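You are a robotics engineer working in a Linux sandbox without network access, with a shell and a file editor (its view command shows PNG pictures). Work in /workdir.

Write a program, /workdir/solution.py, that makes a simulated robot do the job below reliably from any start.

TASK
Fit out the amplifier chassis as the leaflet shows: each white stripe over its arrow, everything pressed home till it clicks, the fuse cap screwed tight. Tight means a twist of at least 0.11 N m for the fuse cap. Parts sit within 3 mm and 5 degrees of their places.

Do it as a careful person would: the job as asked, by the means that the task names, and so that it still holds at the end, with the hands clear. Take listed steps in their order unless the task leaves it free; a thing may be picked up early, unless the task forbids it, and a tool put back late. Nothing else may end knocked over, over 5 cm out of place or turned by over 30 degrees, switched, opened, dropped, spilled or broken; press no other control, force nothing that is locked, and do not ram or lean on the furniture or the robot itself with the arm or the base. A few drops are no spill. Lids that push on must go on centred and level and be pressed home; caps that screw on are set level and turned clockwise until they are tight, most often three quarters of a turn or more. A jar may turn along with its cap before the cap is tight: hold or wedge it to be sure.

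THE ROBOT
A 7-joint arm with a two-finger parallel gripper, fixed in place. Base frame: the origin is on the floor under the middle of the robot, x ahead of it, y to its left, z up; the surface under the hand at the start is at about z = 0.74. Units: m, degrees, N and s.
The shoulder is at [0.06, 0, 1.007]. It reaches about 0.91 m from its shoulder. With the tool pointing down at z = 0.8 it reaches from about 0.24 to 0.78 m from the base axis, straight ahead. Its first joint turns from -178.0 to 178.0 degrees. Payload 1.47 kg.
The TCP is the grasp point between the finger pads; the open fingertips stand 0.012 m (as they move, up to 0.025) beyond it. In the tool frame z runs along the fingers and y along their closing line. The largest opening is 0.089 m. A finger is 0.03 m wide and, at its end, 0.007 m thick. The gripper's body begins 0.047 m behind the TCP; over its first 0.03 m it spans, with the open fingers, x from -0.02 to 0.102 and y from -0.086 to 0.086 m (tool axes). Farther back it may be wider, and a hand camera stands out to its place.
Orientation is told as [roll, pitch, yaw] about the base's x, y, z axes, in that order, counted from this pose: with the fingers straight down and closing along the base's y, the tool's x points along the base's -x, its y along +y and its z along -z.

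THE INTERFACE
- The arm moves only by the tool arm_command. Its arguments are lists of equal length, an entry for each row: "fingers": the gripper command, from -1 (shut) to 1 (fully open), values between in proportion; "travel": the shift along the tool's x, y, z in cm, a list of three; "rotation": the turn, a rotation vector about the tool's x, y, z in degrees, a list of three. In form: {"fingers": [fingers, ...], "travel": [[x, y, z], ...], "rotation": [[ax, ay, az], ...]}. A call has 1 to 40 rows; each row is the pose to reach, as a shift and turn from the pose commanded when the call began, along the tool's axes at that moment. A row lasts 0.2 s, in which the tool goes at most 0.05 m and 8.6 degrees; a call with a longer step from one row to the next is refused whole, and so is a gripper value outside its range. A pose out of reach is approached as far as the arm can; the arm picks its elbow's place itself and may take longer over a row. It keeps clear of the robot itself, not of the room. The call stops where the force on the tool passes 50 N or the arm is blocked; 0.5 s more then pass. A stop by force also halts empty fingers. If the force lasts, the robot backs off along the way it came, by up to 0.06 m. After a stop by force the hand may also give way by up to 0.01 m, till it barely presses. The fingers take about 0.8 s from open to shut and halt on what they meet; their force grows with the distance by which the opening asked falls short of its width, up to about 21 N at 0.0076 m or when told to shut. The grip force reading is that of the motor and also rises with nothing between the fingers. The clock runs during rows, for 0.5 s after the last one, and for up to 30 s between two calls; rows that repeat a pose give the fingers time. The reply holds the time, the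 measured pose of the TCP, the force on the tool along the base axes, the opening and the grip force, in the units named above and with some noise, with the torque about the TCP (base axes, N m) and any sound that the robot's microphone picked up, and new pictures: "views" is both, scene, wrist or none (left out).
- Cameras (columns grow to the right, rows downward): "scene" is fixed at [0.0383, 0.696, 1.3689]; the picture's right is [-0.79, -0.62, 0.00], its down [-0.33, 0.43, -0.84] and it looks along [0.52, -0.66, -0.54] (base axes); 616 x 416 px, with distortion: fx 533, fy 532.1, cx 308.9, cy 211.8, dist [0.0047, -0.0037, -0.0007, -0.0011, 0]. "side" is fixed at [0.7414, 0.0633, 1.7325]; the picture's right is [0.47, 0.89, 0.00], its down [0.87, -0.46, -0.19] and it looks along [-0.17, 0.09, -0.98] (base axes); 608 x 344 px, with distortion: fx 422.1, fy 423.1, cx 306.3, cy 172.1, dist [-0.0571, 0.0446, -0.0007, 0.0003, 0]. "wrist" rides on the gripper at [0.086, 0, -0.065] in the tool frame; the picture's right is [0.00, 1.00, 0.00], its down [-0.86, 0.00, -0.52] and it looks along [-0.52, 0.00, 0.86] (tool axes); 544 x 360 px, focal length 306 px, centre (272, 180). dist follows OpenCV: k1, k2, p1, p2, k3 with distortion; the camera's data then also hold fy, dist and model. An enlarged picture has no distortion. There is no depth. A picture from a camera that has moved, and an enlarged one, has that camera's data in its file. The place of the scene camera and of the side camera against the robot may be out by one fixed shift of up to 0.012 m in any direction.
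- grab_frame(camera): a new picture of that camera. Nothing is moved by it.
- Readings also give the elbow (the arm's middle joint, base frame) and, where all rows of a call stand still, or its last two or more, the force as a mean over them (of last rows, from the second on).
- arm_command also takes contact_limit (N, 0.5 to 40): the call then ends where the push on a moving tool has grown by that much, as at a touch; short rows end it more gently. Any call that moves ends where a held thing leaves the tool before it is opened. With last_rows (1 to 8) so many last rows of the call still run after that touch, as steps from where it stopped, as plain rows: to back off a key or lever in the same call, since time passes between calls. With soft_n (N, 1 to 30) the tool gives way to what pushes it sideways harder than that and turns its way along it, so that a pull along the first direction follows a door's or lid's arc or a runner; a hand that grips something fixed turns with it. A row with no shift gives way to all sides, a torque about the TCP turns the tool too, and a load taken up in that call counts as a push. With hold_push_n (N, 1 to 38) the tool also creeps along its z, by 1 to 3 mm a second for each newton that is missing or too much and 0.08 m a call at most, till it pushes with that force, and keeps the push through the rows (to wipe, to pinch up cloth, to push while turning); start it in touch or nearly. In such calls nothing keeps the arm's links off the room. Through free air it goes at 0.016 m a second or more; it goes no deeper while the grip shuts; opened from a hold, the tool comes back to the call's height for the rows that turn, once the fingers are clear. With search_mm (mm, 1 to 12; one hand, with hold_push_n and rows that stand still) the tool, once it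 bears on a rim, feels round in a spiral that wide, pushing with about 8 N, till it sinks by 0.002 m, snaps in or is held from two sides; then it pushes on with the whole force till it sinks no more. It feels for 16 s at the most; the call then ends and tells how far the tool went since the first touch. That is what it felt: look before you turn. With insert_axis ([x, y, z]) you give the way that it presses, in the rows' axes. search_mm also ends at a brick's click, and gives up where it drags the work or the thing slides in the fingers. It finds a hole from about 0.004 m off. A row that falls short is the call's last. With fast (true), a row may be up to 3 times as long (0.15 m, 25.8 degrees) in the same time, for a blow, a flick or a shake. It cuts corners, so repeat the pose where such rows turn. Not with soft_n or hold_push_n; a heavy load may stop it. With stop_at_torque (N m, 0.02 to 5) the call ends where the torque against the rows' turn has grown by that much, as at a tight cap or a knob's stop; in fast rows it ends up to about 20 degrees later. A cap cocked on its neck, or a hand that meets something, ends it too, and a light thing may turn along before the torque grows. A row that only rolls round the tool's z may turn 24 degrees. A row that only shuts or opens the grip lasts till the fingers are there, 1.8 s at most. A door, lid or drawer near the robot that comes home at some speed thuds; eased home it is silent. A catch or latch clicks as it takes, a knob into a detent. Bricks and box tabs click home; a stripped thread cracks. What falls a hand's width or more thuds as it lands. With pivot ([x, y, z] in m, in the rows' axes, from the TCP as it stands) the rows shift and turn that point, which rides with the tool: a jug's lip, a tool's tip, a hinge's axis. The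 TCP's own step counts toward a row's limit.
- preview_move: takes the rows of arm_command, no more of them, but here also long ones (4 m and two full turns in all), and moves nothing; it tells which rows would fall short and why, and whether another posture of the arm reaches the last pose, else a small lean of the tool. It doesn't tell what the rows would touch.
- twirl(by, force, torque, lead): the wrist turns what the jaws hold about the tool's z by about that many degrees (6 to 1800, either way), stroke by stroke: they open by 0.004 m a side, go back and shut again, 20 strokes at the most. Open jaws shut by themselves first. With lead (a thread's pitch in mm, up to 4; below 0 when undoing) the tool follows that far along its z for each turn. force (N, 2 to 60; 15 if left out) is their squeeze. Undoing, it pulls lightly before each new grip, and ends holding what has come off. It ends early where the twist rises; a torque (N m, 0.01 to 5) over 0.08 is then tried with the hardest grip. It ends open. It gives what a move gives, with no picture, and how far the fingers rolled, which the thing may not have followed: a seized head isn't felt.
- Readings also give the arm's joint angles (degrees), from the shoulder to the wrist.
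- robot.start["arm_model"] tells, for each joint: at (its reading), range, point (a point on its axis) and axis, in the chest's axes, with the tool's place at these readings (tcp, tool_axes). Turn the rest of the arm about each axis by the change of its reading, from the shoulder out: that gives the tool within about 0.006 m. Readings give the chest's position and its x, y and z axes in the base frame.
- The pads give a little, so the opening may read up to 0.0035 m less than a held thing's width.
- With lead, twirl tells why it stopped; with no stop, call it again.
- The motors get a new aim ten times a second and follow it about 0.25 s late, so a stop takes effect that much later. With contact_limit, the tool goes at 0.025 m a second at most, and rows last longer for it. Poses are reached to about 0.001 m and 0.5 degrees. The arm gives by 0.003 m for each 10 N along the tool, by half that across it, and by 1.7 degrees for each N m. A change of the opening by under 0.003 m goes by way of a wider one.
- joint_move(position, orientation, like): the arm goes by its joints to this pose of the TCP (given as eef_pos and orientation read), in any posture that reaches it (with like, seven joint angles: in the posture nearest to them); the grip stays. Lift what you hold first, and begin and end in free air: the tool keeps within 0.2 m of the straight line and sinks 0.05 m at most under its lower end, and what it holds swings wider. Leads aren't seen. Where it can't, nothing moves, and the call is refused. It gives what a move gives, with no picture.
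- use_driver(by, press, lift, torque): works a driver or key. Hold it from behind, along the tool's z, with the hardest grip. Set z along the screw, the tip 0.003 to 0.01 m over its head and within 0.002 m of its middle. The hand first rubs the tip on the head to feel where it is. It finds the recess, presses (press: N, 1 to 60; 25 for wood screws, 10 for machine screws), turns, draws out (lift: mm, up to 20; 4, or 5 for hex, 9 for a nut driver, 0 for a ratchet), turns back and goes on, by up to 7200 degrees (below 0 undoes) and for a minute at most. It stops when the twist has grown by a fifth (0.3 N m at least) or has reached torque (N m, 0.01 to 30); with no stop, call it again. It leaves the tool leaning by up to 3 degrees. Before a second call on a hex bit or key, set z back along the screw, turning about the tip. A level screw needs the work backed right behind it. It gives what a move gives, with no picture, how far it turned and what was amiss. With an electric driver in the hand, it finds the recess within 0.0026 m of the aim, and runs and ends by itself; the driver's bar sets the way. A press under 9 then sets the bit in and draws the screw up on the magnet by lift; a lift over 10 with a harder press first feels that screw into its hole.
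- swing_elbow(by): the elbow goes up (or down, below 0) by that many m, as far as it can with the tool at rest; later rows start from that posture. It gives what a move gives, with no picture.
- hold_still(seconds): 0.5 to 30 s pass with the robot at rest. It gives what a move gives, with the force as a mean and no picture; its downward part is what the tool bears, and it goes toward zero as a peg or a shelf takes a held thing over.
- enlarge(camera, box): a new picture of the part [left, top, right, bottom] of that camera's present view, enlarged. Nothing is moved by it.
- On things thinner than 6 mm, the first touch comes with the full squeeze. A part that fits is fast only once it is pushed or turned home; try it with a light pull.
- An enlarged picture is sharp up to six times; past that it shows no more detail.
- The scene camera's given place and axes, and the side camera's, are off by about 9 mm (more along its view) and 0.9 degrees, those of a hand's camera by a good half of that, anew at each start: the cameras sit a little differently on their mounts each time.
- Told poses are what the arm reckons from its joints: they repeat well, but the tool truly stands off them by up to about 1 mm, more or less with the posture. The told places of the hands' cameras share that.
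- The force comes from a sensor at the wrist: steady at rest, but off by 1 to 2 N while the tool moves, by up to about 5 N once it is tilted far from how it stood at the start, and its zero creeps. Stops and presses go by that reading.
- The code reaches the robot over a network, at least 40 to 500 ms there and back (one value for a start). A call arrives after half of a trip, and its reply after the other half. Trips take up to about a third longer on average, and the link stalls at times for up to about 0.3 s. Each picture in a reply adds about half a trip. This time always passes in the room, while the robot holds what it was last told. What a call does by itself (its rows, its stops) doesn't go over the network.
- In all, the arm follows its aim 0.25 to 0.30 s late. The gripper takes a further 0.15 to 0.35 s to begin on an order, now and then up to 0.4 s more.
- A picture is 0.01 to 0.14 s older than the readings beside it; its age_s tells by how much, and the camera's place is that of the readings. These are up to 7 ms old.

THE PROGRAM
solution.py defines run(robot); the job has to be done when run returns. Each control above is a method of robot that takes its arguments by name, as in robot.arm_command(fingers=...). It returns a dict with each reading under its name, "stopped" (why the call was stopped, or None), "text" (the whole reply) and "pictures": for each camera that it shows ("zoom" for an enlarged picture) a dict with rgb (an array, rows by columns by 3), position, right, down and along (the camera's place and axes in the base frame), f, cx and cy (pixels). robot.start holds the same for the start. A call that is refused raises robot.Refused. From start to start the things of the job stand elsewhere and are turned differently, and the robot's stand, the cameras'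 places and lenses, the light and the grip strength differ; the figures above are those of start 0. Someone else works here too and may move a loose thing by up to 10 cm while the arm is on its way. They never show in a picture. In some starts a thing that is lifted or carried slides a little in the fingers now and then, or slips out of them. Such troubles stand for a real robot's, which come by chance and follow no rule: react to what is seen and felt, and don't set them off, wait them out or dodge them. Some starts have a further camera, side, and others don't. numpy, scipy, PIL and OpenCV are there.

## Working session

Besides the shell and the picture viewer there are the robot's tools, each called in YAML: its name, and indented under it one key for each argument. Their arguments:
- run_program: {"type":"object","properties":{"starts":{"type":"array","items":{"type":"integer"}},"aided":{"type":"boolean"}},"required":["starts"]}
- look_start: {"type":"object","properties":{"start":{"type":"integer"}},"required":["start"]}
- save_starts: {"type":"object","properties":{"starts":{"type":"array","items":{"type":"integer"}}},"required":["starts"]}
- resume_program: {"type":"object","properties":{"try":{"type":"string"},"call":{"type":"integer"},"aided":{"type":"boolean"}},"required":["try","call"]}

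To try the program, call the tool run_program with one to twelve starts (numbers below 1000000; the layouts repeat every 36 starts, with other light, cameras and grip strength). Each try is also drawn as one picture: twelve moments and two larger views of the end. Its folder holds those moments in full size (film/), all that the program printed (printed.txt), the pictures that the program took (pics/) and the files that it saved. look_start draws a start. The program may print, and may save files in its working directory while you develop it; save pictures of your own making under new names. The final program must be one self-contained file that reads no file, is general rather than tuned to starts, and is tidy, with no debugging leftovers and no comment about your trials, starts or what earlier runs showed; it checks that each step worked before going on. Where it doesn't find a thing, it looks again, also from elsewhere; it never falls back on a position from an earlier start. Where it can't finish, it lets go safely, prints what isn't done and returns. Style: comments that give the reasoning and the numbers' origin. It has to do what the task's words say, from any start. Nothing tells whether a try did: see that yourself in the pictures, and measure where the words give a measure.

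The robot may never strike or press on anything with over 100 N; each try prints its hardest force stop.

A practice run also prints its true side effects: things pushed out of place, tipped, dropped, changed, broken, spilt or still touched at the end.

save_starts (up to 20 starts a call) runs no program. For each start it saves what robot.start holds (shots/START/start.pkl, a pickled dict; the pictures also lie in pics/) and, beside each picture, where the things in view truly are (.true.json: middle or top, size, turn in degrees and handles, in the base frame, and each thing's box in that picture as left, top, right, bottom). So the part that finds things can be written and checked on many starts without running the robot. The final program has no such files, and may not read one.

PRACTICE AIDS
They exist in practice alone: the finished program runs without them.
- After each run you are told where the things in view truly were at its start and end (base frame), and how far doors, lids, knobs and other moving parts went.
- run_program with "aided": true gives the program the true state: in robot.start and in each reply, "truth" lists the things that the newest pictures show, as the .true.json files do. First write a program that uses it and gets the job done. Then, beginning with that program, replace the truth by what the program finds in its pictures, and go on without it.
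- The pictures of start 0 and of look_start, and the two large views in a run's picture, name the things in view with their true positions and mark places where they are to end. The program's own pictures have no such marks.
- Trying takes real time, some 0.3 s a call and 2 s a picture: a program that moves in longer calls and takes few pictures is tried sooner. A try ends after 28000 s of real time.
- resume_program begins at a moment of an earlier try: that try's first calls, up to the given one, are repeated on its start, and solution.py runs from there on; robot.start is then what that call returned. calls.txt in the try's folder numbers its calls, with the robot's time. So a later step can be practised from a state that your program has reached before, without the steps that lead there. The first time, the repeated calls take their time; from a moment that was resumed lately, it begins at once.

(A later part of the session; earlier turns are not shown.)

```bash
cd /workdir && cat src/e_arm.py src/f_plan.py
```

```text
# ---------------------------------------------------------------- the arm

class Setback(Exception):
    """A step did not work out; the job goes on from whatever is seen then."""


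SHOULDER = np.array([0.06, 0, 1.007])
HAND_DOWN = np.diag([-1.0, 1, -1, 1])
# A row may go 0.05 m and 8.6 degrees; these leave room for rounding.
ROW_SHIFT, ROW_TURN = 0.047, 8.2


class Kinematics:
    """The arm as robot.start describes it, for whole stacks of poses. Joint angles are in degrees."""

    def __init__(self, start):
        model = start["arm_model"]
        self.at = np.array(model["at"])
        self.points = np.add(model["point"], start["chest position"])
        self.axes = unit(model["axis"])
        self.tool = frame(np.add(model["tcp"], start["chest position"]), model["tool_axes"][2], model["tool_axes"][0])

    def forward(self, joints):
        """The tool's poses, and a point on each joint's axis with that axis."""
        T, points, axes = np.tile(np.eye(4), (len(joints), 1, 1)), [], []
        for angle, point, axis in zip((joints - self.at).T, self.points, self.axes):
            points.append(T[:, :3, :3] @ point + T[:, :3, 3])
            axes.append(T[:, :3, :3] @ axis)
            T = T @ pose(point, np.outer(angle, axis))
            T[:, :3, 3] -= T[:, :3, :3] @ point
        return T @ self.tool, np.stack(points, 1), np.stack(axes, 1)

    def solve(self, goals):
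        """Joint angles for these poses with the elbow up (third joint at 0); NaN where there are none."""
        joints = np.tile([0.0, 25, 0, 85, 0, 70, 0], (len(goals), 1))
        joints[:, 0] = bearing(goals[:, :3, 3] - 0.2 * goals[:, :3, 2] - SHOULDER)
        tools, _, axes = self.forward(joints)
        have, want = tools[:, :3, 0], goals[:, :3, 0]
        joints[:, 6] = np.degrees(np.arctan2((np.cross(have, want) * axes[:, 6]).sum(1), (have * want).sum(1)))
        unsolved = np.arange(len(goals))
        for _ in range(25):
            # Damped least squares, in which a radian counts as 0.25 m.
            tools, points, axes = self.forward(joints[unsolved])
            twist = np.cross(tools[:, :3, :3], goals[unsolved, :3, :3], axis=1).sum(2) / 2
            error = np.c_[goals[unsolved, :3, 3] - tools[:, :3, 3], 0.25 * twist]
            slopes = np.concatenate([np.cross(axes, tools[:, None, :3, 3] - points), 0.25 * axes], 2)
            slopes[:, 2] = 0
            step = slopes @ np.linalg.solve(slopes.transpose(0, 2, 1) @ slopes + 1e-4 * np.eye(6), error[..., None])
            step = np.degrees(step[..., 0])
            joints[unsolved] += step * 25 / np.maximum(abs(step).max(1, keepdims=True), 25)
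            # The elbow is straight at 23 degrees, and must not fold over.
            joints[:, 3] = np.maximum(joints[:, 3], 26)
            unsolved = unsolved[norm(error, axis=1) > 0.0003]
            if not len(unsolved):
                break
        joints[:, 6] = wrap(joints[:, 6])
        joints[unsolved] = np.nan
        return joints


def rows_between(a, b):
    """How many rows it takes to get from pose a to pose b."""
    change = inv(a) @ b
    return np.maximum(norm(change[..., :3, 3], axis=-1) / ROW_SHIFT, norm(turn_of(change), axis=-1) / ROW_TURN)


def line(a, b, count):
    """That many evenly spaced poses after a, up to b."""
    change, shares = inv(a) @ b, np.arange(1, count + 1)[:, None] / count
    return a @ pose(shares * change[:3, 3], shares * turn_of(change))


class Arm:
    """The robot's controls in terms of poses in the base frame."""

    def __init__(self, robot):
        self.robot, self.kinematics = robot, Kinematics(robot.start)
        self.opening, self.clicked = FULL_OPENING, False
        self.note(robot.start)

    def note(self, reply):
        turn = Rotation.from_euler("xyz", reply["orientation"], degrees=True).as_rotvec(degrees=True)
        self.pose = pose(reply["eef_pos"], turn) @ HAND_DOWN
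        self.width, self.joints = reply["width"], np.array(reply["joint angles"])
        self.force, self.stopped, self.text = np.array(reply["contact_force"]), reply["stopped"], reply["text"]
        self.clicked |= bool(re.search(r"heard:[^|\n]*(snap|click)", self.text))

    def rows(self, poses):
        """Rows count from the pose last commanded. Counting them from the measured one takes out standing errors."""
        change = inv(self.pose) @ poses
        return dict(fingers=[2 * self.opening / FULL_OPENING - 1] * len(poses),
                    travel=(100 * change[:, :3, 3]).tolist(), rotation=turn_of(change).tolist())

    def follow(self, legs):
        """Goes along finely spaced paths in as few rows as it can. Tells whether it arrived."""
        rows = []
        for leg in legs:
            way, at = np.r_[0, np.cumsum(rows_between(leg[:-1], leg[1:]))], 0
            while way[at] < way[-1]:
                at = max(at + 1, np.searchsorted(way, way[at] + 0.9) - 1)
                rows.append(leg[at])
            # The arm lags by more than a row: waiting at each corner keeps it from cutting that corner.
            rows += [leg[-1]] if way[-1] > 0.1 else []
        rows, hitches = np.array(rows + [legs[-1][-1]]), 0
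        while len(rows) and hitches < 3:
            # The rotation vectors of one call have to stay short of half a turn.
            turned = norm(turn_of(inv(self.pose) @ rows), axis=1) > 160
            count = min(np.r_[turned, True].argmax(), 40)
            self.note(self.robot.arm_command(**self.rows(rows[:count])))
            if self.stopped and "short" not in self.text:
                return False
            gaps = rows_between(self.pose, rows[:count])
            arrived = gaps[-1] < 0.2
            hitches += not arrived
            rows = rows[count:] if arrived else np.r_[line(self.pose, rows[gaps.argmin()], 3), rows[gaps.argmin():]]
            self.raise_elbow()
        return not len(rows)

    def raise_elbow(self):
        """The elbow drifts sideways in long moves, which uses up the last joint's range; this brings it back up."""
        postures = np.r_[self.kinematics.solve(self.pose[None]), [self.joints]]
        wanted, now = self.kinematics.forward(np.nan_to_num(postures))[1][:, 3, 2]
        if abs(postures[0, 6] - postures[1, 6]) > 15 and wanted - now > 0.01:
            self.note(self.robot.swing_elbow(by=wanted - now - 0.003))

    def move(self, goal, pace=1.0, via=(), **options):
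        """Straight moves at this share of the full speed, each with a row to come to rest. Tells whether it arrived."""
        poses, stops = [], [self.pose, *via, goal]
        for start, end in zip(stops, stops[1:]):
            poses += [*line(start, end, min(int(rows_between(start, end) / pace) + 1, 40 // len(stops[1:]) - 1)), end]
        self.note(self.robot.arm_command(**self.rows(np.array(poses)), **options))
        return not self.stopped and rows_between(self.pose, goal) < 0.2

    def set_opening(self, opening):
        self.opening = float(np.clip(opening, 0, FULL_OPENING))
        self.note(self.robot.arm_command(**self.rows(self.pose[None])))

    def by_joints(self, goal):
        """Goes to a pose in free air, and into the posture that the kinematics here assume."""
        like = np.nan_to_num(self.kinematics.solve(goal[None])[0]).clip(-170, 170)
        angles = Rotation.from_matrix((goal @ HAND_DOWN)[:3, :3]).as_euler("xyz", degrees=True)
        try:
            self.note(self.robot.joint_move(position=goal[:3, 3].tolist(), orientation=angles.tolist(), like=like.tolist()))
        except self.robot.Refused:
            return False
        return not self.stopped

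    def picture(self, point=None, half=0.0):
        """The hand camera's picture, or the part of it within half (m) of a point, enlarged."""
        if point is None:
            return self.robot.grab_frame(camera="wrist")["pictures"]["wrist"]
        lens = self.robot.start["pictures"]["wrist"]
        size, local = np.array(lens["rgb"].shape[1::-1]), apply(inv(self.pose @ CAMERA), point)
        reach = size / 2 * np.clip(half * lens["f"] / local[2] / (size[1] / 2), 1 / 6, 1)
        middle = np.clip(size / 2 + lens["f"] * local[:2] / local[2], reach, size - reach)
        box = np.r_[middle - reach, middle + reach].round().astype(int)
        return self.robot.enlarge(camera="wrist", box=box.tolist())["pictures"]["zoom"]


# ---------------------------------------------------------------- planning

class Terrain:
    """The height of all that is in the hand's way, and the same with everything grown sideways by each margin."""

    STEP, HALF = 0.002, 0.7
    MARGINS = (0, 0.002, 0.004, 0.008, 0.012, 0.018)
    # What a pose costs if it clears none of the margins, the first only, and so on. One unit of cost is about as
    # bad as a strained joint; an extra regrasp costs 3.
    COSTS = np.array([np.inf, 7, 3.5, 1.5, 0.6, 0.2, 0])

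    def __init__(self, centre, points):
        self.origin, self.size = centre[:2] - self.HALF, round(2 * self.HALF / self.STEP)
        heights = np.full((self.size, self.size), TABLE, np.float32)
        np.maximum.at(heights, self.cells(points), points[:, 2])
        self.layers = np.dstack([cv2.dilate(heights, disc(margin / self.STEP)) for margin in self.MARGINS])

    def cells(self, points):
        index = ((points[..., :2] - self.origin) / self.STEP).astype(np.int32).clip(0, self.size - 1)
        return index[..., 0], index[..., 1]

    def crowding(self, points, headroom):
        """The cost of each set of points for how near it comes to things. It is as free all the way up from there."""
        return self.COSTS[(self.layers[self.cells(points)] < points[..., 2:] - headroom).all(-2).sum(-1)]

    def hidden(self, eyes, points):
        """For each eye, the share of the points that it cannot see."""
        sight = unit(eyes[:, None] - points)[:, :, None] * np.geomspace(0.012, 0.2, 16)[:, None] + points[:, None]
        return (self.layers[self.cells(sight)][..., 2] > sight[..., 2]).any(-1).mean(-1)


def disc(radius):
    return (norm(lattice(radius, radius, 1), axis=-1) <= radius + 0.3).astype(np.uint8)


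def strain(joints):
    """A cost for postures near the arm's limits, a straight elbow or a straight wrist; infinite beyond them."""
    shoulder, elbow, forearm, wrist, roll = joints[..., 1], joints[..., 3], *abs(np.moveaxis(joints[..., 4:], -1, 0))
    cost = (1.5 * ramp(roll, 110, 165) + 1.5 * ramp(elbow, 155, 174) + ramp(elbow, 50, 26) + 1.5 * ramp(forearm, 55, 110)
            + ramp(wrist, 15, 3) + 2 * ramp(shoulder, -45, -68))
    possible = (roll < 165) & (elbow < 174) & (forearm < 110) & (shoulder > -68) & (joints[..., 5] > -80)
    return np.where(possible, cost, np.inf)


@functools.cache
def grasps_of(kind):
    """Ways to hold a part, as tool poses in its frame, each with a cost for how poorly it holds, and its lean.

    The pads always lie along the part. The hand leans from coming down its axis (0) through square to it (90),
    with the camera on the side of the part's top (above 0) or of its foot.
    """
    tip = fingertip(kind.width)
    pad = box_skin(((-PAD_HALF, kind.width / 2, PAD_BACK), (PAD_HALF, kind.width / 2, tip)), 0.001)
    rest = hand_points(kind.width)
    rest = rest[rest[:, 2] < -0.035]
    enough = min(0.026, 0.85 * np.ptp(kind.grip))
    grasps, costs, leans = [], [], []
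    for lean in [0] + [side * lean for lean in (7, 15, 25, 35, 45, 55, 65, 75, 90, 110, 130) for side in (1, -1)]:
        sin, cos = np.sin(np.radians(lean)), np.cos(np.radians(lean))
        corner, middle = np.array([np.sign(sin * cos) * PAD_HALF, 0, tip]), np.array([0, 0, tip - PAD_HALF])
        full = PAD_HALF * (abs(sin) + abs(cos))
        # How far the pads' foremost corner reaches past the axis. Round a lying part the table limits that.
        for depth in [full] + [0.8 * kind.radius, 0.35 * kind.radius] * (abs(lean) > 30):
            for height in np.arange(kind.grip[0] + 0.0001, kind.grip[1] + 0.013, 0.004 if kind.length < 0.04 else 0.0068):
                anchor = corner + (middle - corner) * depth / full
                grasp = pose(height * UP) @ HAND_DOWN @ pose(turn=(0, lean, 0)) @ pose(-anchor)
                x, _, z = apply(grasp, pad).T
                touching = z[(abs(x) < 0.0007) & (z < kind.grip[1])]
                if len(touching) < 2 or touching.min() < kind.grip[0] or np.ptp(touching) < 0.2 * enough:
                    continue
                # Pads that reach down to a base lie unevenly, across the step between it and the body.
                on_base = kind.keyed and z.min() < BASE[1][0] / 1000 + 0.001
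                if kind.distance(np.eye(4), apply(grasp, rest)).min() > 0.004:
                    grasps.append(grasp)
                    leans.append(lean)
                    costs.append(4 * ramp(np.ptp(touching), enough, 0) + 1.5 * ramp(depth, 0.014, 0.004) + 2.5 * on_base
                                 + 8 * (height - kind.grip[0]) + 0.3 * (lean != 0))
    return np.array(grasps), np.array(costs), np.array(leans)


def leaning(lean):
    """The hand pointing down and by so much towards x, with the camera on that side and the fingers shutting along y."""
    return pose(turn=(0, -lean, 0)) @ spin(180) @ HAND_DOWN


SPINS = spin(np.arange(0, 360, 15))
ONE_SPIN = np.r_[0, np.full(len(SPINS) - 1, np.inf)]
# The hand stops at least this high over where it is to grasp or let go, to take a last look.
HOVER = 0.045
# How much wider than a part the fingers open: as a rule, where there is little room, and to let go.
ROOMY, NARROW, RELEASE = 0.012, 0.005, 0.007


def hover_over(kind):
    """How high over a grasp the fingertips are clear of a part of this kind, even if it has been moved under them."""
    return max(HOVER, kind.length - 0.02)


class Planner:
    """Weighs poses and ways of the hand by the room round them and by the arm's posture.

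    duds: poses of the hand at which something has gone wrong; those like them are avoided.
    """

    def __init__(self, kinematics, terrain, duds):
        self.kinematics, self.terrain, self.duds = kinematics, terrain, duds

    def crowding(self, tools, joints, body, headroom):
        """The hand (body: points in the tool frame) and the forearm against the terrain."""
        costs = []
        for part in np.array_split(np.arange(len(tools)), len(tools) // 200 + 1):
            elbow, wrist = self.kinematics.forward(joints[part])[1][:, 3:5].transpose(1, 0, 2)
            # The wrist and forearm are within 0.06 m of the line from the fifth joint to the elbow.
            ball = np.vstack([circle(0.06, 0, 12), circle(0.042, -0.042, 8), [-0.06 * UP]])
            forearm = [(wrist + share * (elbow - wrist))[:, None] + ball for share in (0, 0.15, 0.3, 0.5)]
            costs.append(self.terrain.crowding(np.concatenate([apply(tools[part], body)] + forearm, 1), headroom))
        return np.concatenate(costs)

    def effort(self, tools, opening, hover=HOVER, headroom=0.0015):
        """The cost of coming straight down from hover onto each of these poses; infinite if it cannot be done."""
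        shape, tools = tools.shape[:-2], tools.reshape(-1, 4, 4)
        costs, lean = np.full(len(tools), np.inf), 180 - tilt_of(tools)
        tips = np.vstack([corners(*box) for box in finger_boxes(opening)])
        rest = np.flatnonzero(lean < 78)
        rest = rest[np.isfinite(self.terrain.crowding(apply(tools[rest], tips), headroom))]
        if not len(rest):
            return costs.reshape(shape)
        joints = self.kinematics.solve(tools[rest])
        above = self.kinematics.solve(raised(tools[rest], hover))
        costs[rest] = np.maximum(strain(joints), strain(above)) + (lean[rest] / 55)**2
        costs[rest] += sum(3 * (rows_between(dud, tools[rest]) < 1.1) for dud in self.duds)
        fine = np.isfinite(costs[rest])
        costs[rest[fine]] += self.crowding(tools[rest[fine]], joints[fine], hand_points(opening), headroom)
        return costs.reshape(shape)

    def route(self, start, goal, body, floor):
        """The legs of a way: straight up, across by even joint motion, straight down. None if there is no way.

        floor: a height over which the TCP should keep on the way across, if it can.
        """
        lifts = np.array([0, 0.025, 0.05, 0.09, 0.14])
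        ups, downs = (self.kinematics.solve(raised(end, lifts)) for end in (start, goal))

        def across(up, down, bow, count):
            # A bow draws the arm up and in on the way, to get over or round tall things.
            shares = np.linspace(0, 1, count)[:, None]
            return ups[up] + shares * (downs[down] - ups[up]) + np.sin(np.pi * shares) * bow * np.array([0, -1, 0, 0.6, 0, 0, 0])

        best, choice = np.inf, None
        ways = itertools.product(range(len(lifts)), range(len(lifts)), (0, 8, 20, 40))
        for length, way in sorted((4 * (lifts[way[0]] + lifts[way[1]]) + way[2] / 50, way) for way in ways):
            joints = across(*way, 40)
            if length < best and np.isfinite(joints).all() and joints[:, 3].max() < 176:
                tools = self.kinematics.forward(joints)[0]
                cost = length + 2 * self.crowding(tools, joints, body, 0.005).max() + 40 * max(floor - tools[:, 2, 3].min(), 0)
                if cost < best:
                    cost += min(2 * self.crowding(tools, joints, body, 0.02).max(), 3)
                    best, choice = min((best, choice), (cost, way), key=lambda entry: entry[0])
        if choice is None:
            return None
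        top, end = raised(start, lifts[choice[0]]), raised(goal, lifts[choice[1]])
        middle = self.kinematics.forward(across(*choice, 400))[0]
        return [np.r_[[start], line(start, top, 30)], np.r_[[top], middle[1:-1], [end]], np.r_[[end], line(end, goal, 30)]]

    def vantage(self, start, points, wish):
        """The best pose from which to see these points. wish gives a cost for each direction to the camera."""
        grid = np.meshgrid(np.arange(0, 360, 15), (12, 25, 38, 50), np.arange(0, 360, 30), (0.21, 0.29))
        around, slant, roll, distance = (values.ravel() for values in grid)
        middle = points.mean(0)
        cameras = pose(middle) @ spin(around) @ pose(turn=np.outer(slant, (0, 1, 0))) @ spin(roll) @ raised(HAND_DOWN, distance)
        tools = cameras @ inv(CAMERA)
        costs = (self.effort(tools, FULL_OPENING, 0, 0.02) + wish(-cameras[:, :3, 2]) + rows_between(start, tools) / 25
                 + 5 * self.terrain.hidden(cameras[:, :3, 3], points) + 6 * distance)
        if not np.isfinite(costs).any():
            raise Setback("there is no place to look from")
        return tools[costs.argmin()]

    def picks(self, part):
        """All ways to pick a part up: tool poses in its frame, their costs, openings and leans, the cheapest first."""
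        grasps, costs, leans = grasps_of(part.kind)
        # Round a lying part, the table leaves the fingers little freedom.
        lying = abs(tilt_of(part.pose) - 90) < 20
        holds = (spin(np.r_[-20:21:10, 160:201:10]) if lying else SPINS)[:, None] @ grasps
        effort = functools.partial(self.effort, hover=hover_over(part.kind), headroom=0.1 * part.kind.radius)
        roomy = effort(part.pose @ holds, part.kind.width + ROOMY)
        narrow = np.full(roomy.shape, np.inf)
        narrow[roomy > 3] = effort(part.pose @ holds[roomy > 3], part.kind.width + NARROW) + 1.5
        costs, openings = np.minimum(roomy, narrow) + costs, part.kind.width + np.where(roomy <= narrow, ROOMY, NARROW)
        order = np.unravel_index(np.argsort(costs, None)[:np.isfinite(costs).sum()], costs.shape)
        return holds[order], costs[order], openings[order], leans[order[1]]

    def onward(self, kind, seat, places):
        """For a part that stands in each place, turned by each of the spins: the cost of taking it home from there."""
        grasps, costs, leans = grasps_of(kind)
        few = [np.where(leans == lean, costs, np.inf).argmin() for lean in set(leans[abs(leans) < 50])]
        holds = SPINS[:, None] @ grasps[few]
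        finish = self.effort(seat.pose @ holds, kind.width + RELEASE, seat.hover) + costs[few]
        starts = [self.effort(place.pose @ holds, kind.width + ROOMY) for place in places]
        return [np.array([(np.roll(start, -turn, 0) + finish).min() for turn in range(len(SPINS))]) for start in starts]

    def onward_lying(self, kind, goals, places):
        """For a part that lies in each place, turned by each of the spins: the cost of standing it up in one of the goals."""
        grasps, costs, leans = grasps_of(kind)
        holds = spin(180 * (leans < 0)) @ grasps
        clear = apply(holds, corners(*finger_boxes(kind.width)[0]))[..., 0].min(1) > -0.85 * kind.radius
        few = [np.where(clear & (leans == lean), costs, np.inf).argmin() for lean in set(leans[clear & (abs(leans) < 78)])]
        finish = self.effort(np.vstack([goal.poses for goal in goals])[:, None] @ holds[few], kind.width + RELEASE).min(0)
        starts = np.array([place.poses for place in places]).reshape(-1, len(SPINS), 1, 4, 4) @ holds[few]
        return (self.effort(starts, kind.width + ROOMY, headroom=0.1 * kind.radius) + costs[few] + finish).min(-1)

    def best_move(self, kind, picks, offers):
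        """The cheapest pairing of a pick with a place, as (cost, pick's number, place, the part's pose there).

        offers: places, each with a further cost for each of the spins; infinite where that spin will not do.
        """
        holds, costs, _, leans = picks
        # Where the spin is free, the best few picks of each lean are choice enough.
        few = np.array([i for lean in set(leans) for i in np.flatnonzero(leans == lean)[:3]], int)
        best = (np.inf, None, None, None)
        for place, further in sorted(offers, key=lambda offer: offer[1].min()):
            turns = np.flatnonzero(np.isfinite(further))
            tried = few if len(turns) > 1 else np.arange(len(holds))
            tried = tried[costs[tried] + further.min() < best[0]]
            if len(tried) and len(turns):
                tools = place.poses[turns, None] @ holds[tried]
                total = self.effort(tools, kind.width + RELEASE, place.hover) + costs[tried] + further[turns, None]
                turn, pick = np.unravel_index(total.argmin(), total.shape)
                if total[turn, pick] < best[0]:
                    best = (total[turn, pick], tried[pick], place, place.poses[turns[turn]])
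        return best

    def best_nudge(self, part, beside):
        """How to shift a lying part that cannot be picked up as it lies. beside: a planner that has it in its terrain.

        Returns the cost, the hand's first pose, its opening, how far it goes once shut, and the part's pose then.
        """
        kind, middle, axis = part.kind, part.middle, bearing(part.pose[:3, 2])
        # Hands that lean by various angles, each with the lowest edge of its fingertips at the origin.
        hands = np.array([leaning(lean) @ pose((PAD_HALF * (lean > 0), 0, -fingertip(0.015))) for lean in (0, 20, 35, 45, 55, 62)])
        low, options = middle - 0.75 * kind.radius * UP, []
        for turn, flip, draw in itertools.product((20, -20, 40, -40, 55, -55), (0, 180), (0, 0.05)):
            # Wide open fingers that shut on it at a slant turn it into line with their pads, and can then draw it back.
            shift = -draw * heading(axis + turn + flip)
            options.append((pose(low) @ spin(axis + turn + flip) @ hands, FULL_OPENING, shift, turn))
        for way, distance in itertools.product((0, 90, 180, 270), (0.035, 0.07)):
            # Shut fingers push it along, or roll it sideways.
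            push, behind = heading(axis + way), 0.02 + (kind.radius if way % 180 else kind.length / 2)
            starts = pose(low - behind * push) @ spin(axis + np.arange(0, 360, 45))[:, None] @ hands
            options.append((starts.reshape(-1, 4, 4), 0.0, distance * push, 0))
        waist = surface_of(kind)[abs(surface_of(kind)[:, 0]) < 0.0007]
        best = (np.inf, None, None, None, None)
        for starts, opening, shift, turn in options:
            way = pose(middle + np.outer((0.5, 1), shift)) @ spin(np.array([0.5, 1]) * turn) @ pose(-middle) @ part.pose
            travel = shift + 0.012 * unit(shift) * (opening == 0)
            costs = beside.effort(starts, opening) + self.effort(pose(travel) @ starts, min(opening, kind.width + RELEASE))
            cost = costs.min() + min(self.terrain.crowding(apply(way, waist), 0).max(), 12) + abs(turn) / 30 + 15 * norm(shift)
            if cost < best[0]:
                cost += np.r_[self.picks(Part(kind, way[1]))[1], np.inf][0]
                best = min(best, (cost, starts[costs.argmin()], opening, travel, way[1]), key=lambda entry: entry[0])
        return best
```

```bash
cd /workdir && cat src/g_bench.py && sed -n 1,215p src/h_job.py
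```

```text
# ---------------------------------------------------------------- what is known of the bench

class Part:
    """A loose part. Its frame has x up while it lies, and x on the stripe once it stands and is aligned."""

    def __init__(self, kind, where):
        self.kind, self.pose = kind, where
        self.aligned, self.pressed, self.fitted = not kind.keyed, False, False

    @property
    def middle(self):
        return self.kind.middle(self.pose)

    @property
    def upright(self):
        return tilt_of(self.pose) < 12


class Place:
    """Somewhere to put a part: what it is, the part's pose there for each spin, and how far it sinks past the rim."""

    def __init__(self, name, where, entry, hover=HOVER, attitude=np.eye(4)):
        self.name, self.pose, self.entry, self.hover = name, where, entry, hover
        self.poses = where @ SPINS @ attitude


# The leaflet's steps: the part, where it goes, the height of its foot when home, and how far it sinks to get there.
STEPS = [(FUSE, "holder", HOLDER, 0.059, 0.0185),
         (CAP, "thread", HOLDER, 0.073, 0.0045),
         (CAPACITOR, "socket", SOCKETS[0], 0.060, 0.012),
         (SHORT, "socket", SOCKETS[1], 0.060, 0.012),
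         (SHORT, "socket", SOCKETS[2], 0.060, 0.012),
         (SHIELD, "socket", SOCKETS[1], 0.058, 0.014),
         (TALL, "socket", SOCKETS[3], 0.060, 0.012),
         (TALL, "socket", SOCKETS[4], 0.060, 0.012),
         (RECTIFIER, "socket", SOCKETS[5], 0.060, 0.012)]


@functools.cache
def surface_of(kind):
    return kind.skin(0.0013)


def lid_of(box):
    """Points on the top of a box, close enough to leave no cell of a terrain out."""
    low, high = np.array(box)
    return lattice(*(high - low)[:2] / 2, 0.0013).reshape(-1, 3) + np.r_[(low + high)[:2] / 2, high[2]]


def off_base(point):
    """The bench begins 0.24 m from the shoulder's axis; what shows nearer than that is the robot's own stand."""
    return norm((point - SHOULDER)[:2]) > 0.23


class Bench:
    """The chassis, the stands and the parts, and as points all else that stands about."""

    def __init__(self):
        self.chassis, self.stands, self.parts = None, [], []
        self.clutter = self.clearings = np.zeros((0, 3))
        self.letdowns = []

    def seat(self, step):
        kind, name, (x, y, _), height, entry = step
        # The shield has to come in over the top of its valve.
        hover = SHORT.length + 0.028 if kind is SHIELD else HOVER
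        return Place(name, self.chassis @ pose((x, y, height), -90 * UP), entry, hover)

    def boxes(self):
        return [(self.chassis, box) for box in CHASSIS_BOXES] + [(where, STAND_BOX) for _, where in self.stands]

    def rim(self, part):
        """The height of the rim of the hole that a part is sunk in, or 0."""
        return max([where[2, 3] + box[1][2] for where, box in self.boxes() if box_distance(where, box, part.pose[:3, 3]) == 0
                    and part.upright], default=0.0)

    def settle(self, part):
        """Pictures tell heights to 2 mm only, so a part that seems to rest on the table or in a stand is put just there."""
        kind, tilt = part.kind, tilt_of(part.pose)
        if tilt < 1.5:
            part.pose, tilt = pose(part.middle) @ spin(bearing(part.pose[:3, 0])) @ pose(-kind.length / 2 * UP), 0
        sunk = (0.003 if kind is FUSE else STAND_TOP - PIN_LENGTH) * (self.rim(part) > 0)
        error = TABLE + sunk + kind.foot_height(tilt) - part.pose[2, 3]
        part.pose = raised(part.pose, error * (-0.003 < error < 0.006))

    def terrain(self, without=()):
        points = [apply(where, lid_of(box)) for where, box in self.boxes()]
        points += [apply(part.pose, surface_of(part.kind)) for part in self.parts if part not in without]
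        points += [self.clutter + shift for shift in lattice(0.002, 0.002, 0.002).reshape(-1, 3)]
        return Terrain(self.chassis[:3, 3], np.vstack(points))

    def vacant(self, places, user=None):
        """Those of the places at which no part stands, other than the user."""
        feet = [part.pose[:2, 3] for part in self.parts if part is not user]
        return [place for place in places if all(norm(place[:2, 3] - foot) > 0.02 for foot in feet)]

    def holes(self, user):
        """The free holes of the stands, in which a valve rests on its base."""
        holes = [where @ pose(hole - PIN_LENGTH * UP) for kind, where in self.stands for hole in kind.holes]
        return [Place("hole", hole, PIN_LENGTH) for hole in self.vacant(holes, user)]

    def spots(self, kind, terrain, lying):
        """Bare places on the mat, within easy reach, at which a part may be set down, standing or lying."""
        attitude = frame((-kind.length / 2, 0, kind.radius), (1, 0, 0), UP) if lying else np.eye(4)
        places = []
        for spot in sorted(self.clearings[::7], key=lambda spot: abs(norm(spot - SHOULDER) - 0.58)):
            if len(places) < 8 and all(norm(spot - place.pose[:3, 3]) > 0.05 for place in places):
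                if terrain.crowding(spot + circle(0.04, 0.012), 0) == 0:
                    places.append(Place("mat", pose(spot), 0.004, attitude=attitude))
        return places

    def explain(self, part):
        """Stereo makes things up to 7 mm fatter than they are; points that near a part are the part itself."""
        self.clutter = self.clutter[part.kind.distance(part.pose, self.clutter) > 0.012]

    def take_stock(self, views):
        """Finds the stands, the parts that are not fitted yet, and the clutter, in pictures taken from above."""
        region = lattice(0.48, 0.48, 0.004) + self.chassis[:3, 3] * (1, 1, 0)
        self.stands, self.clutter = find_stands(views, region), relief(views)
        for where, box in self.boxes():
            self.clutter = self.clutter[box_distance(where, box, self.clutter) > 0.009]
        self.parts = [part for part in self.parts if part.pressed]
        for part in self.parts:
            self.explain(part)
        bulk = KDTree(self.clutter)
        found = []
        for kind in self.missing():
            rests = [(0, TABLE + 0.001)] + [(90, TABLE)] * kind.keyed
            if kind is FUSE:
                guesses = [where @ FUSE_IN_STAND for stand, where in self.stands if stand is FUSE_STAND]
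                # It hardly shows from the survey's height, so its hole is given the benefit of the doubt, once.
                found += [(0.5, kind, guess) for guess in guesses]
            else:
                fits = search(views, kind, region, rests, lambda point: off_base(point) and bulk.query(point, [10])[0][0] < 0.028)
                found += [(score, kind, where) for score, where in fits]
        self.adopt(found, 0.45)
        for kind in self.missing():
            # It may lean on something, lie on the chassis or a stand, or be too low to show in the relief.
            rests = [(tilt, TABLE + 0.001) for tilt in (0, 30, 50, 70, 90, 110, 180)]
            rests += [(90, TABLE + STAND_TOP), (90, TABLE + 0.055), (90, TABLE + 0.068), (0, TABLE + 0.064)]
            found += [(score, kind, where) for score, where in search(views, kind, region, rests, off_base)]
        self.adopt(found, 0.25)
        self.clutter = np.vstack([self.clutter, leaflet(self.clutter)])
        mat = colour_map(views, region + TABLE * UP, "mat")
        self.clearings = region[cv2.erode(mat, disc(0.05 / 0.004), borderValue=0) > 0.4] + TABLE * UP

    def missing(self):
        kinds = [step[0] for step in STEPS]
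        return [kind for kind in dict.fromkeys(kinds) if sum(part.kind is kind for part in self.parts) < kinds.count(kind)]

    def adopt(self, found, least):
        """Takes the best finds as parts: no two in one place, and warier of places where a close look found nothing."""
        def trust(entry):
            score, kind, where = entry
            return score * 0.7**sum(other is kind and norm(spot - kind.middle(where)) < 0.02 for other, spot in self.letdowns)

        for _, kind, where in sorted(filter(lambda entry: trust(entry) > least, found), key=trust, reverse=True):
            core = apply(where, np.outer((0.2, 0.5, 0.8), kind.length * UP))
            if kind in self.missing() and all(part.kind.distance(part.pose, core).min() > 0.5 * kind.radius for part in self.parts):
                self.parts.append(Part(kind, where))
                self.explain(self.parts[-1])


# ---------------------------------------------------------------- the job

class Lost(Setback):
    """Something is not where it was thought to be, so the bench has to be surveyed anew."""


def ahead(facing, reach):
    """The point on the table at this bearing and distance from the shoulder."""
    return np.r_[SHOULDER[:2], TABLE] + reach * heading(facing)


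def aimed(point, distance, lean, roll):
    """The tool pose that has the camera look at a point, with the hand leaning outwards and rolled by so much."""
    turned = spin(bearing(point - SHOULDER)) @ leaning(lean) @ spin(-roll)
    return pose(point - apply(turned @ CAMERA, distance * UP)) @ turned


# Where to try for a hole, the likeliest first: a honeycomb. The pads centre a part along y, so it spreads farther along x.
PROBES = np.array(sorted(((i + j / 2, 0.866 * j, 0) for i in range(-5, 6) for j in range(-2, 3)),
                         key=lambda spot: np.hypot(spot[0] / 1.7, spot[1]))[:23])


def recognise(views, part):
    """The score and pose that best fit close-ups of a part. It may sit askew, lie the other way round, or lie nearby."""
    kind, tilt = part.kind, tilt_of(part.pose)
    if part.upright:
        guess = pose(part.middle) @ spin(bearing(part.pose[:3, 0])) @ pose(-kind.length / 2 * UP)
        askew = examine(views, kind, part.pose, pose_doubt(30))
        fits = [examine(views, kind, guess, pose_doubt(0)), (0.85 * askew[0], askew[1])]
    else:
        guesses = part.pose, part.pose @ pose(kind.length * UP, (180, 0, 0))
        fits = [examine(views, kind, guess, pose_doubt(tilt_of(guess))) for guess in guesses]
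    if best_of(fits)[0] < 0.5 and not part.pressed and kind is not FUSE:
        rests = [(tilt * (not part.upright), part.pose[2, 3] - kind.foot_height(tilt)), (90, TABLE)]
        fits += search(views, kind, lattice(0.06, 0.06, 0.002) + part.middle * (1, 1, 0), rests, off_base)
    return best_of(fits)


class Fitter:
    """Does the job: it looks at a part, moves it one stage nearer home, and looks again until it is there."""

    def __init__(self, robot):
        self.robot, self.arm, self.bench = robot, Arm(robot), Bench()
        self.mount, self.balance = np.eye(4), (0, 1)
        # The part in the hand, and its pose in the tool frame.
        self.held, self.grip, self.duds = None, None, []

    def planner(self, *without):
        return Planner(self.arm.kinematics, self.bench.terrain(without + (self.held,)), self.duds)

    def go(self, goal):
        body = hand_points(max(self.arm.opening, self.arm.width))
        if self.held:
            body = np.vstack([body, apply(self.grip, self.held.kind.skin(0.008))])
        # An empty hand travels higher than any loose part stands, in case one has been moved into its way.
        legs = self.planner().route(self.arm.pose, goal, body, TABLE + 0.13 * (not self.held))
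        if legs is None:
            self.duds.append(goal)
            raise Setback("there is no clear way")
        arrived = self.arm.follow(legs)
        self.check_grip()
        if not arrived:
            self.duds.append(goal)
            raise Setback(f"the arm did not arrive ({self.arm.stopped})")

    # ------------------------------------------------------------ looking

    def view(self, point=None, half=0.0, subject=None):
        """A picture, in which the fingers and all parts in front of the subject count as unknown."""
        view = View(self.arm.picture(point, half), self.mount, self.balance, self.arm.width + 0.002 * bool(self.held))
        if subject:
            view.floor = self.bench.rim(subject)
            for part in self.bench.parts:
                if norm(part.middle - view.eye) < norm(subject.middle - view.eye) - 0.015:
                    view.hide(apply(part.pose, part.kind.skin(0.01)))
        return view

    def unfold(self):
        """Gets out of the starting posture, in which the wrist may be near the end of its range."""
        arm = self.arm
        arm.move(raised(arm.pose, max(1.08 - arm.pose[2, 3], 0)))
        arm.move(arm.pose @ spin(-arm.joints[6]))
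        arm.by_joints(arm.pose)

    def untwist(self):
        """Moves past a straight shoulder or wrist may leave the arm in a mirrored posture, near the ends of its joints."""
        arm = self.arm
        if abs(arm.joints[2]) > 70 or abs(arm.joints[4]) > 115:
            rest = aimed(ahead(bearing(self.bench.chassis[:3, 3] - SHOULDER), 0.5), 0.48, 31, 0)
            try:
                self.go(rest)
            except Setback:
                arm.move(raised(arm.pose, rest[2, 3] - arm.pose[2, 3]))
            if arm.pose[2, 3] > 1.05:
                arm.by_joints(rest)

    def sweep(self, facing):
        """Pictures straight down from 0.43 m, on three arcs round the robot, each a third of a picture on."""
        pictures, self.arm.opening = [], FULL_OPENING
        for arc, reach in enumerate((0.40, 0.58, 0.76)):
            for aside in np.linspace(-0.38, 0.38, 9)[::(-1)**arc]:
                self.go(aimed(ahead(facing + np.degrees(aside / reach), reach), 0.43, 31, 0))
                pictures.append(self.arm.picture())
        return pictures

    def first_survey(self):
        """Finds the chassis, calibrates the hand camera on its sockets, and takes stock of all round it."""
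        bench = self.bench
        score, guess = best_of(spot_chassis(View(picture)) for picture in self.robot.start["pictures"].values())
        bench.chassis = guess if score > 0.6 else pose((0.55, 0, TABLE))
        self.unfold()
        for aside in (0, 45, -45, 0):
            facing = bearing(bench.chassis[:3, 3] - SHOULDER) + aside * (score < 0.6)
            views = [View(picture, opening=FULL_OPENING) for picture in self.sweep(facing)]
            score, guess = best_of(map(spot_chassis, views))
            bench.chassis = guess if score > 0.6 else bench.chassis
            if score > 0.6 and abs(wrap(bearing(guess[:3, 3] - SHOULDER) - facing)) < 10:
                break
        else:
            raise Setback("the chassis was not found")
        # The front row of sockets looks the same turned round, and a shield's top may pass for the sixth socket.
        turned = bench.chassis @ pose(2 * SOCKETS[3] * (1, 1, 0)) @ spin(180)
        bench.chassis = max((calibrate(views, guess) for guess in (bench.chassis, turned)), key=lambda fit: fit[2])[0]
        # Only views with the hand rolled tell an error of the camera's seat from an error of the chassis pose.
        middle, rolled = apply(bench.chassis, SOCKET_TOP * UP), []
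        for lean, roll in ((15, -90), (25, 0), (15, 90)):
            self.go(aimed(middle, 0.36, lean, roll))
            rolled.append(self.view(middle, 0.13))
        bench.chassis, self.mount, agreed = calibrate(views + rolled, bench.chassis)
        if agreed < 12:
            raise Setback("the sockets were not seen clearly")
        self.balance = colour_balance(views + rolled, bench.chassis)
        for view in views:
            view.balance, view.tones = self.balance, None
        bench.take_stock(views)

    def survey(self):
        pictures = self.sweep(bearing(self.bench.chassis[:3, 3] - SHOULDER))
        self.bench.take_stock([View(picture, self.mount, self.balance, FULL_OPENING) for picture in pictures])

    def close_up(self, part, earlier, side=None):
        """An enlarged picture of a part from a new direction, and if possible from the side with this bearing."""
        def wish(sights):
            cost = 2 * ramp(norm(sights[:, :2], axis=1), 0.4 if side is None else 0.6, 0.2)
            cost += sum(3 * ramp(sights @ unit(view.eye - part.middle), 0.75, 1) for view in earlier)
            return cost if side is None else cost + 6 * ramp(abs(wrap(bearing(sights) - side)), 15, 100)

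        self.arm.opening = FULL_OPENING
        spine = apply(part.pose, np.outer((0.3, 0.6, 0.9), part.kind.length * UP))
        self.go(self.planner(part).vantage(self.arm.pose, spine, wish))
        return self.view(part.middle, 0.55 * part.kind.length + 0.02, part)

    def locate(self, part):
        """Makes a part's pose exact from two close-ups, or three if in doubt, and finds the stripe of one that stands."""
        kind, views = part.kind, []
        for side in bearing(part.pose[:3, 0]) + np.array([0, 120, 240]):
            views.append(self.close_up(part, views, side if kind.keyed and part.upright else None))
            score, where = recognise(views, part) if len(views) > 1 else (0, None)
            if score > 0.45 or len(views) > 1 and score < 0.2 and not part.pressed:
                break
        # True parts score 0.37 and more; the fuse's empty hole, with its bright rim, scores up to 0.47.
        if score < (0.2 if part.pressed else 0.5 if kind is FUSE else 0.34):
            self.bench.letdowns.append((kind, part.middle))
            part.pressed = False
            raise Lost(f"the {kind.name} is not where it was thought to be")
        part.pose = where
        self.bench.settle(part)
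        self.bench.explain(part)
        if kind.keyed:
            part.aligned = part.upright and self.find_stripe(part, views)

    def find_stripe(self, part, views):
        """Turns the part's frame so that x is on the stripe, looking from further sides as needed."""
        kind, around = part.kind, np.arange(0, 360, 10)
        while True:
            facing = np.array([bearing(apply(inv(part.pose), view.eye)) for view in views])
            angles, contrasts = np.array([read_stripe(view, kind, part.pose) for view in views]).T
            # True stripes were measured at a contrast of 0.7 and more, highlights at up to 0.33.
            weights = ramp(contrasts, 0.35, 0.7) * np.cos(np.radians(angles - facing))**4
            angle = angles[weights.argmax()]
            if weights.max() > 0.2 or len(views) == 5:
                part.pose = part.pose @ spin(angle)
                return weights.max() > 0.03
            unseen = around[abs(wrap(around[:, None] - facing)).min(1).argmax()]
            views.append(self.close_up(part, views, bearing(part.pose[:3, 0]) + (angle if weights.max() > 0 else unseen)))

    def sight(self, place, view):
        """How far a place is from where it was thought to be, as seen from here. The arm's own errors cancel in this."""
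        if place.name == "hole":
            kind, where = min(self.bench.stands, key=lambda stand: norm(stand[1][:3, 3] - place.pose[:3, 3]))
            seen, share = fit_part([view], kind, where, (2, 2, 0.3, 0.1, 0.1, 0.5), (4, 3, 2, 1.5, 1))
            return (apply(seen @ inv(where), place.pose[:3, 3]) - place.pose[:3, 3]) * (1, 1, 0) * (share > 0.2)
        shifts, weights = [np.zeros(3)], [1e-9]
        for socket in self.bench.vacant(self.bench.chassis @ pose(SOCKETS), self.held) if place.name != "mat" else []:
            pixel = sight_socket(view, socket, 0.004)
            if pixel is not None:
                ray = view.rays(pixel)
                shifts.append(view.eye + ray * (socket[2, 3] - view.eye[2]) / ray[2] - socket[:3, 3])
                weights.append(1 / (norm(socket[:2, 3] - place.pose[:2, 3]) + 0.03)**2)
        return np.average(shifts, 0, weights)

    # ------------------------------------------------------------ choosing

    def offers(self, part, seat, planner):
        """Where a part may go next, each place with what it would then still cost to bring it home, by spin."""
        kind, every = part.kind, np.ones(len(SPINS))
        offers = []
        if part.aligned:
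            offers.append((seat, ONE_SPIN if kind.keyed else 0 * every))
        if kind.keyed:
            holes = self.bench.holes(part)
            for hole, onward in zip(holes, planner.onward(kind, seat, holes)):
                onward = np.minimum(onward, 10)
```

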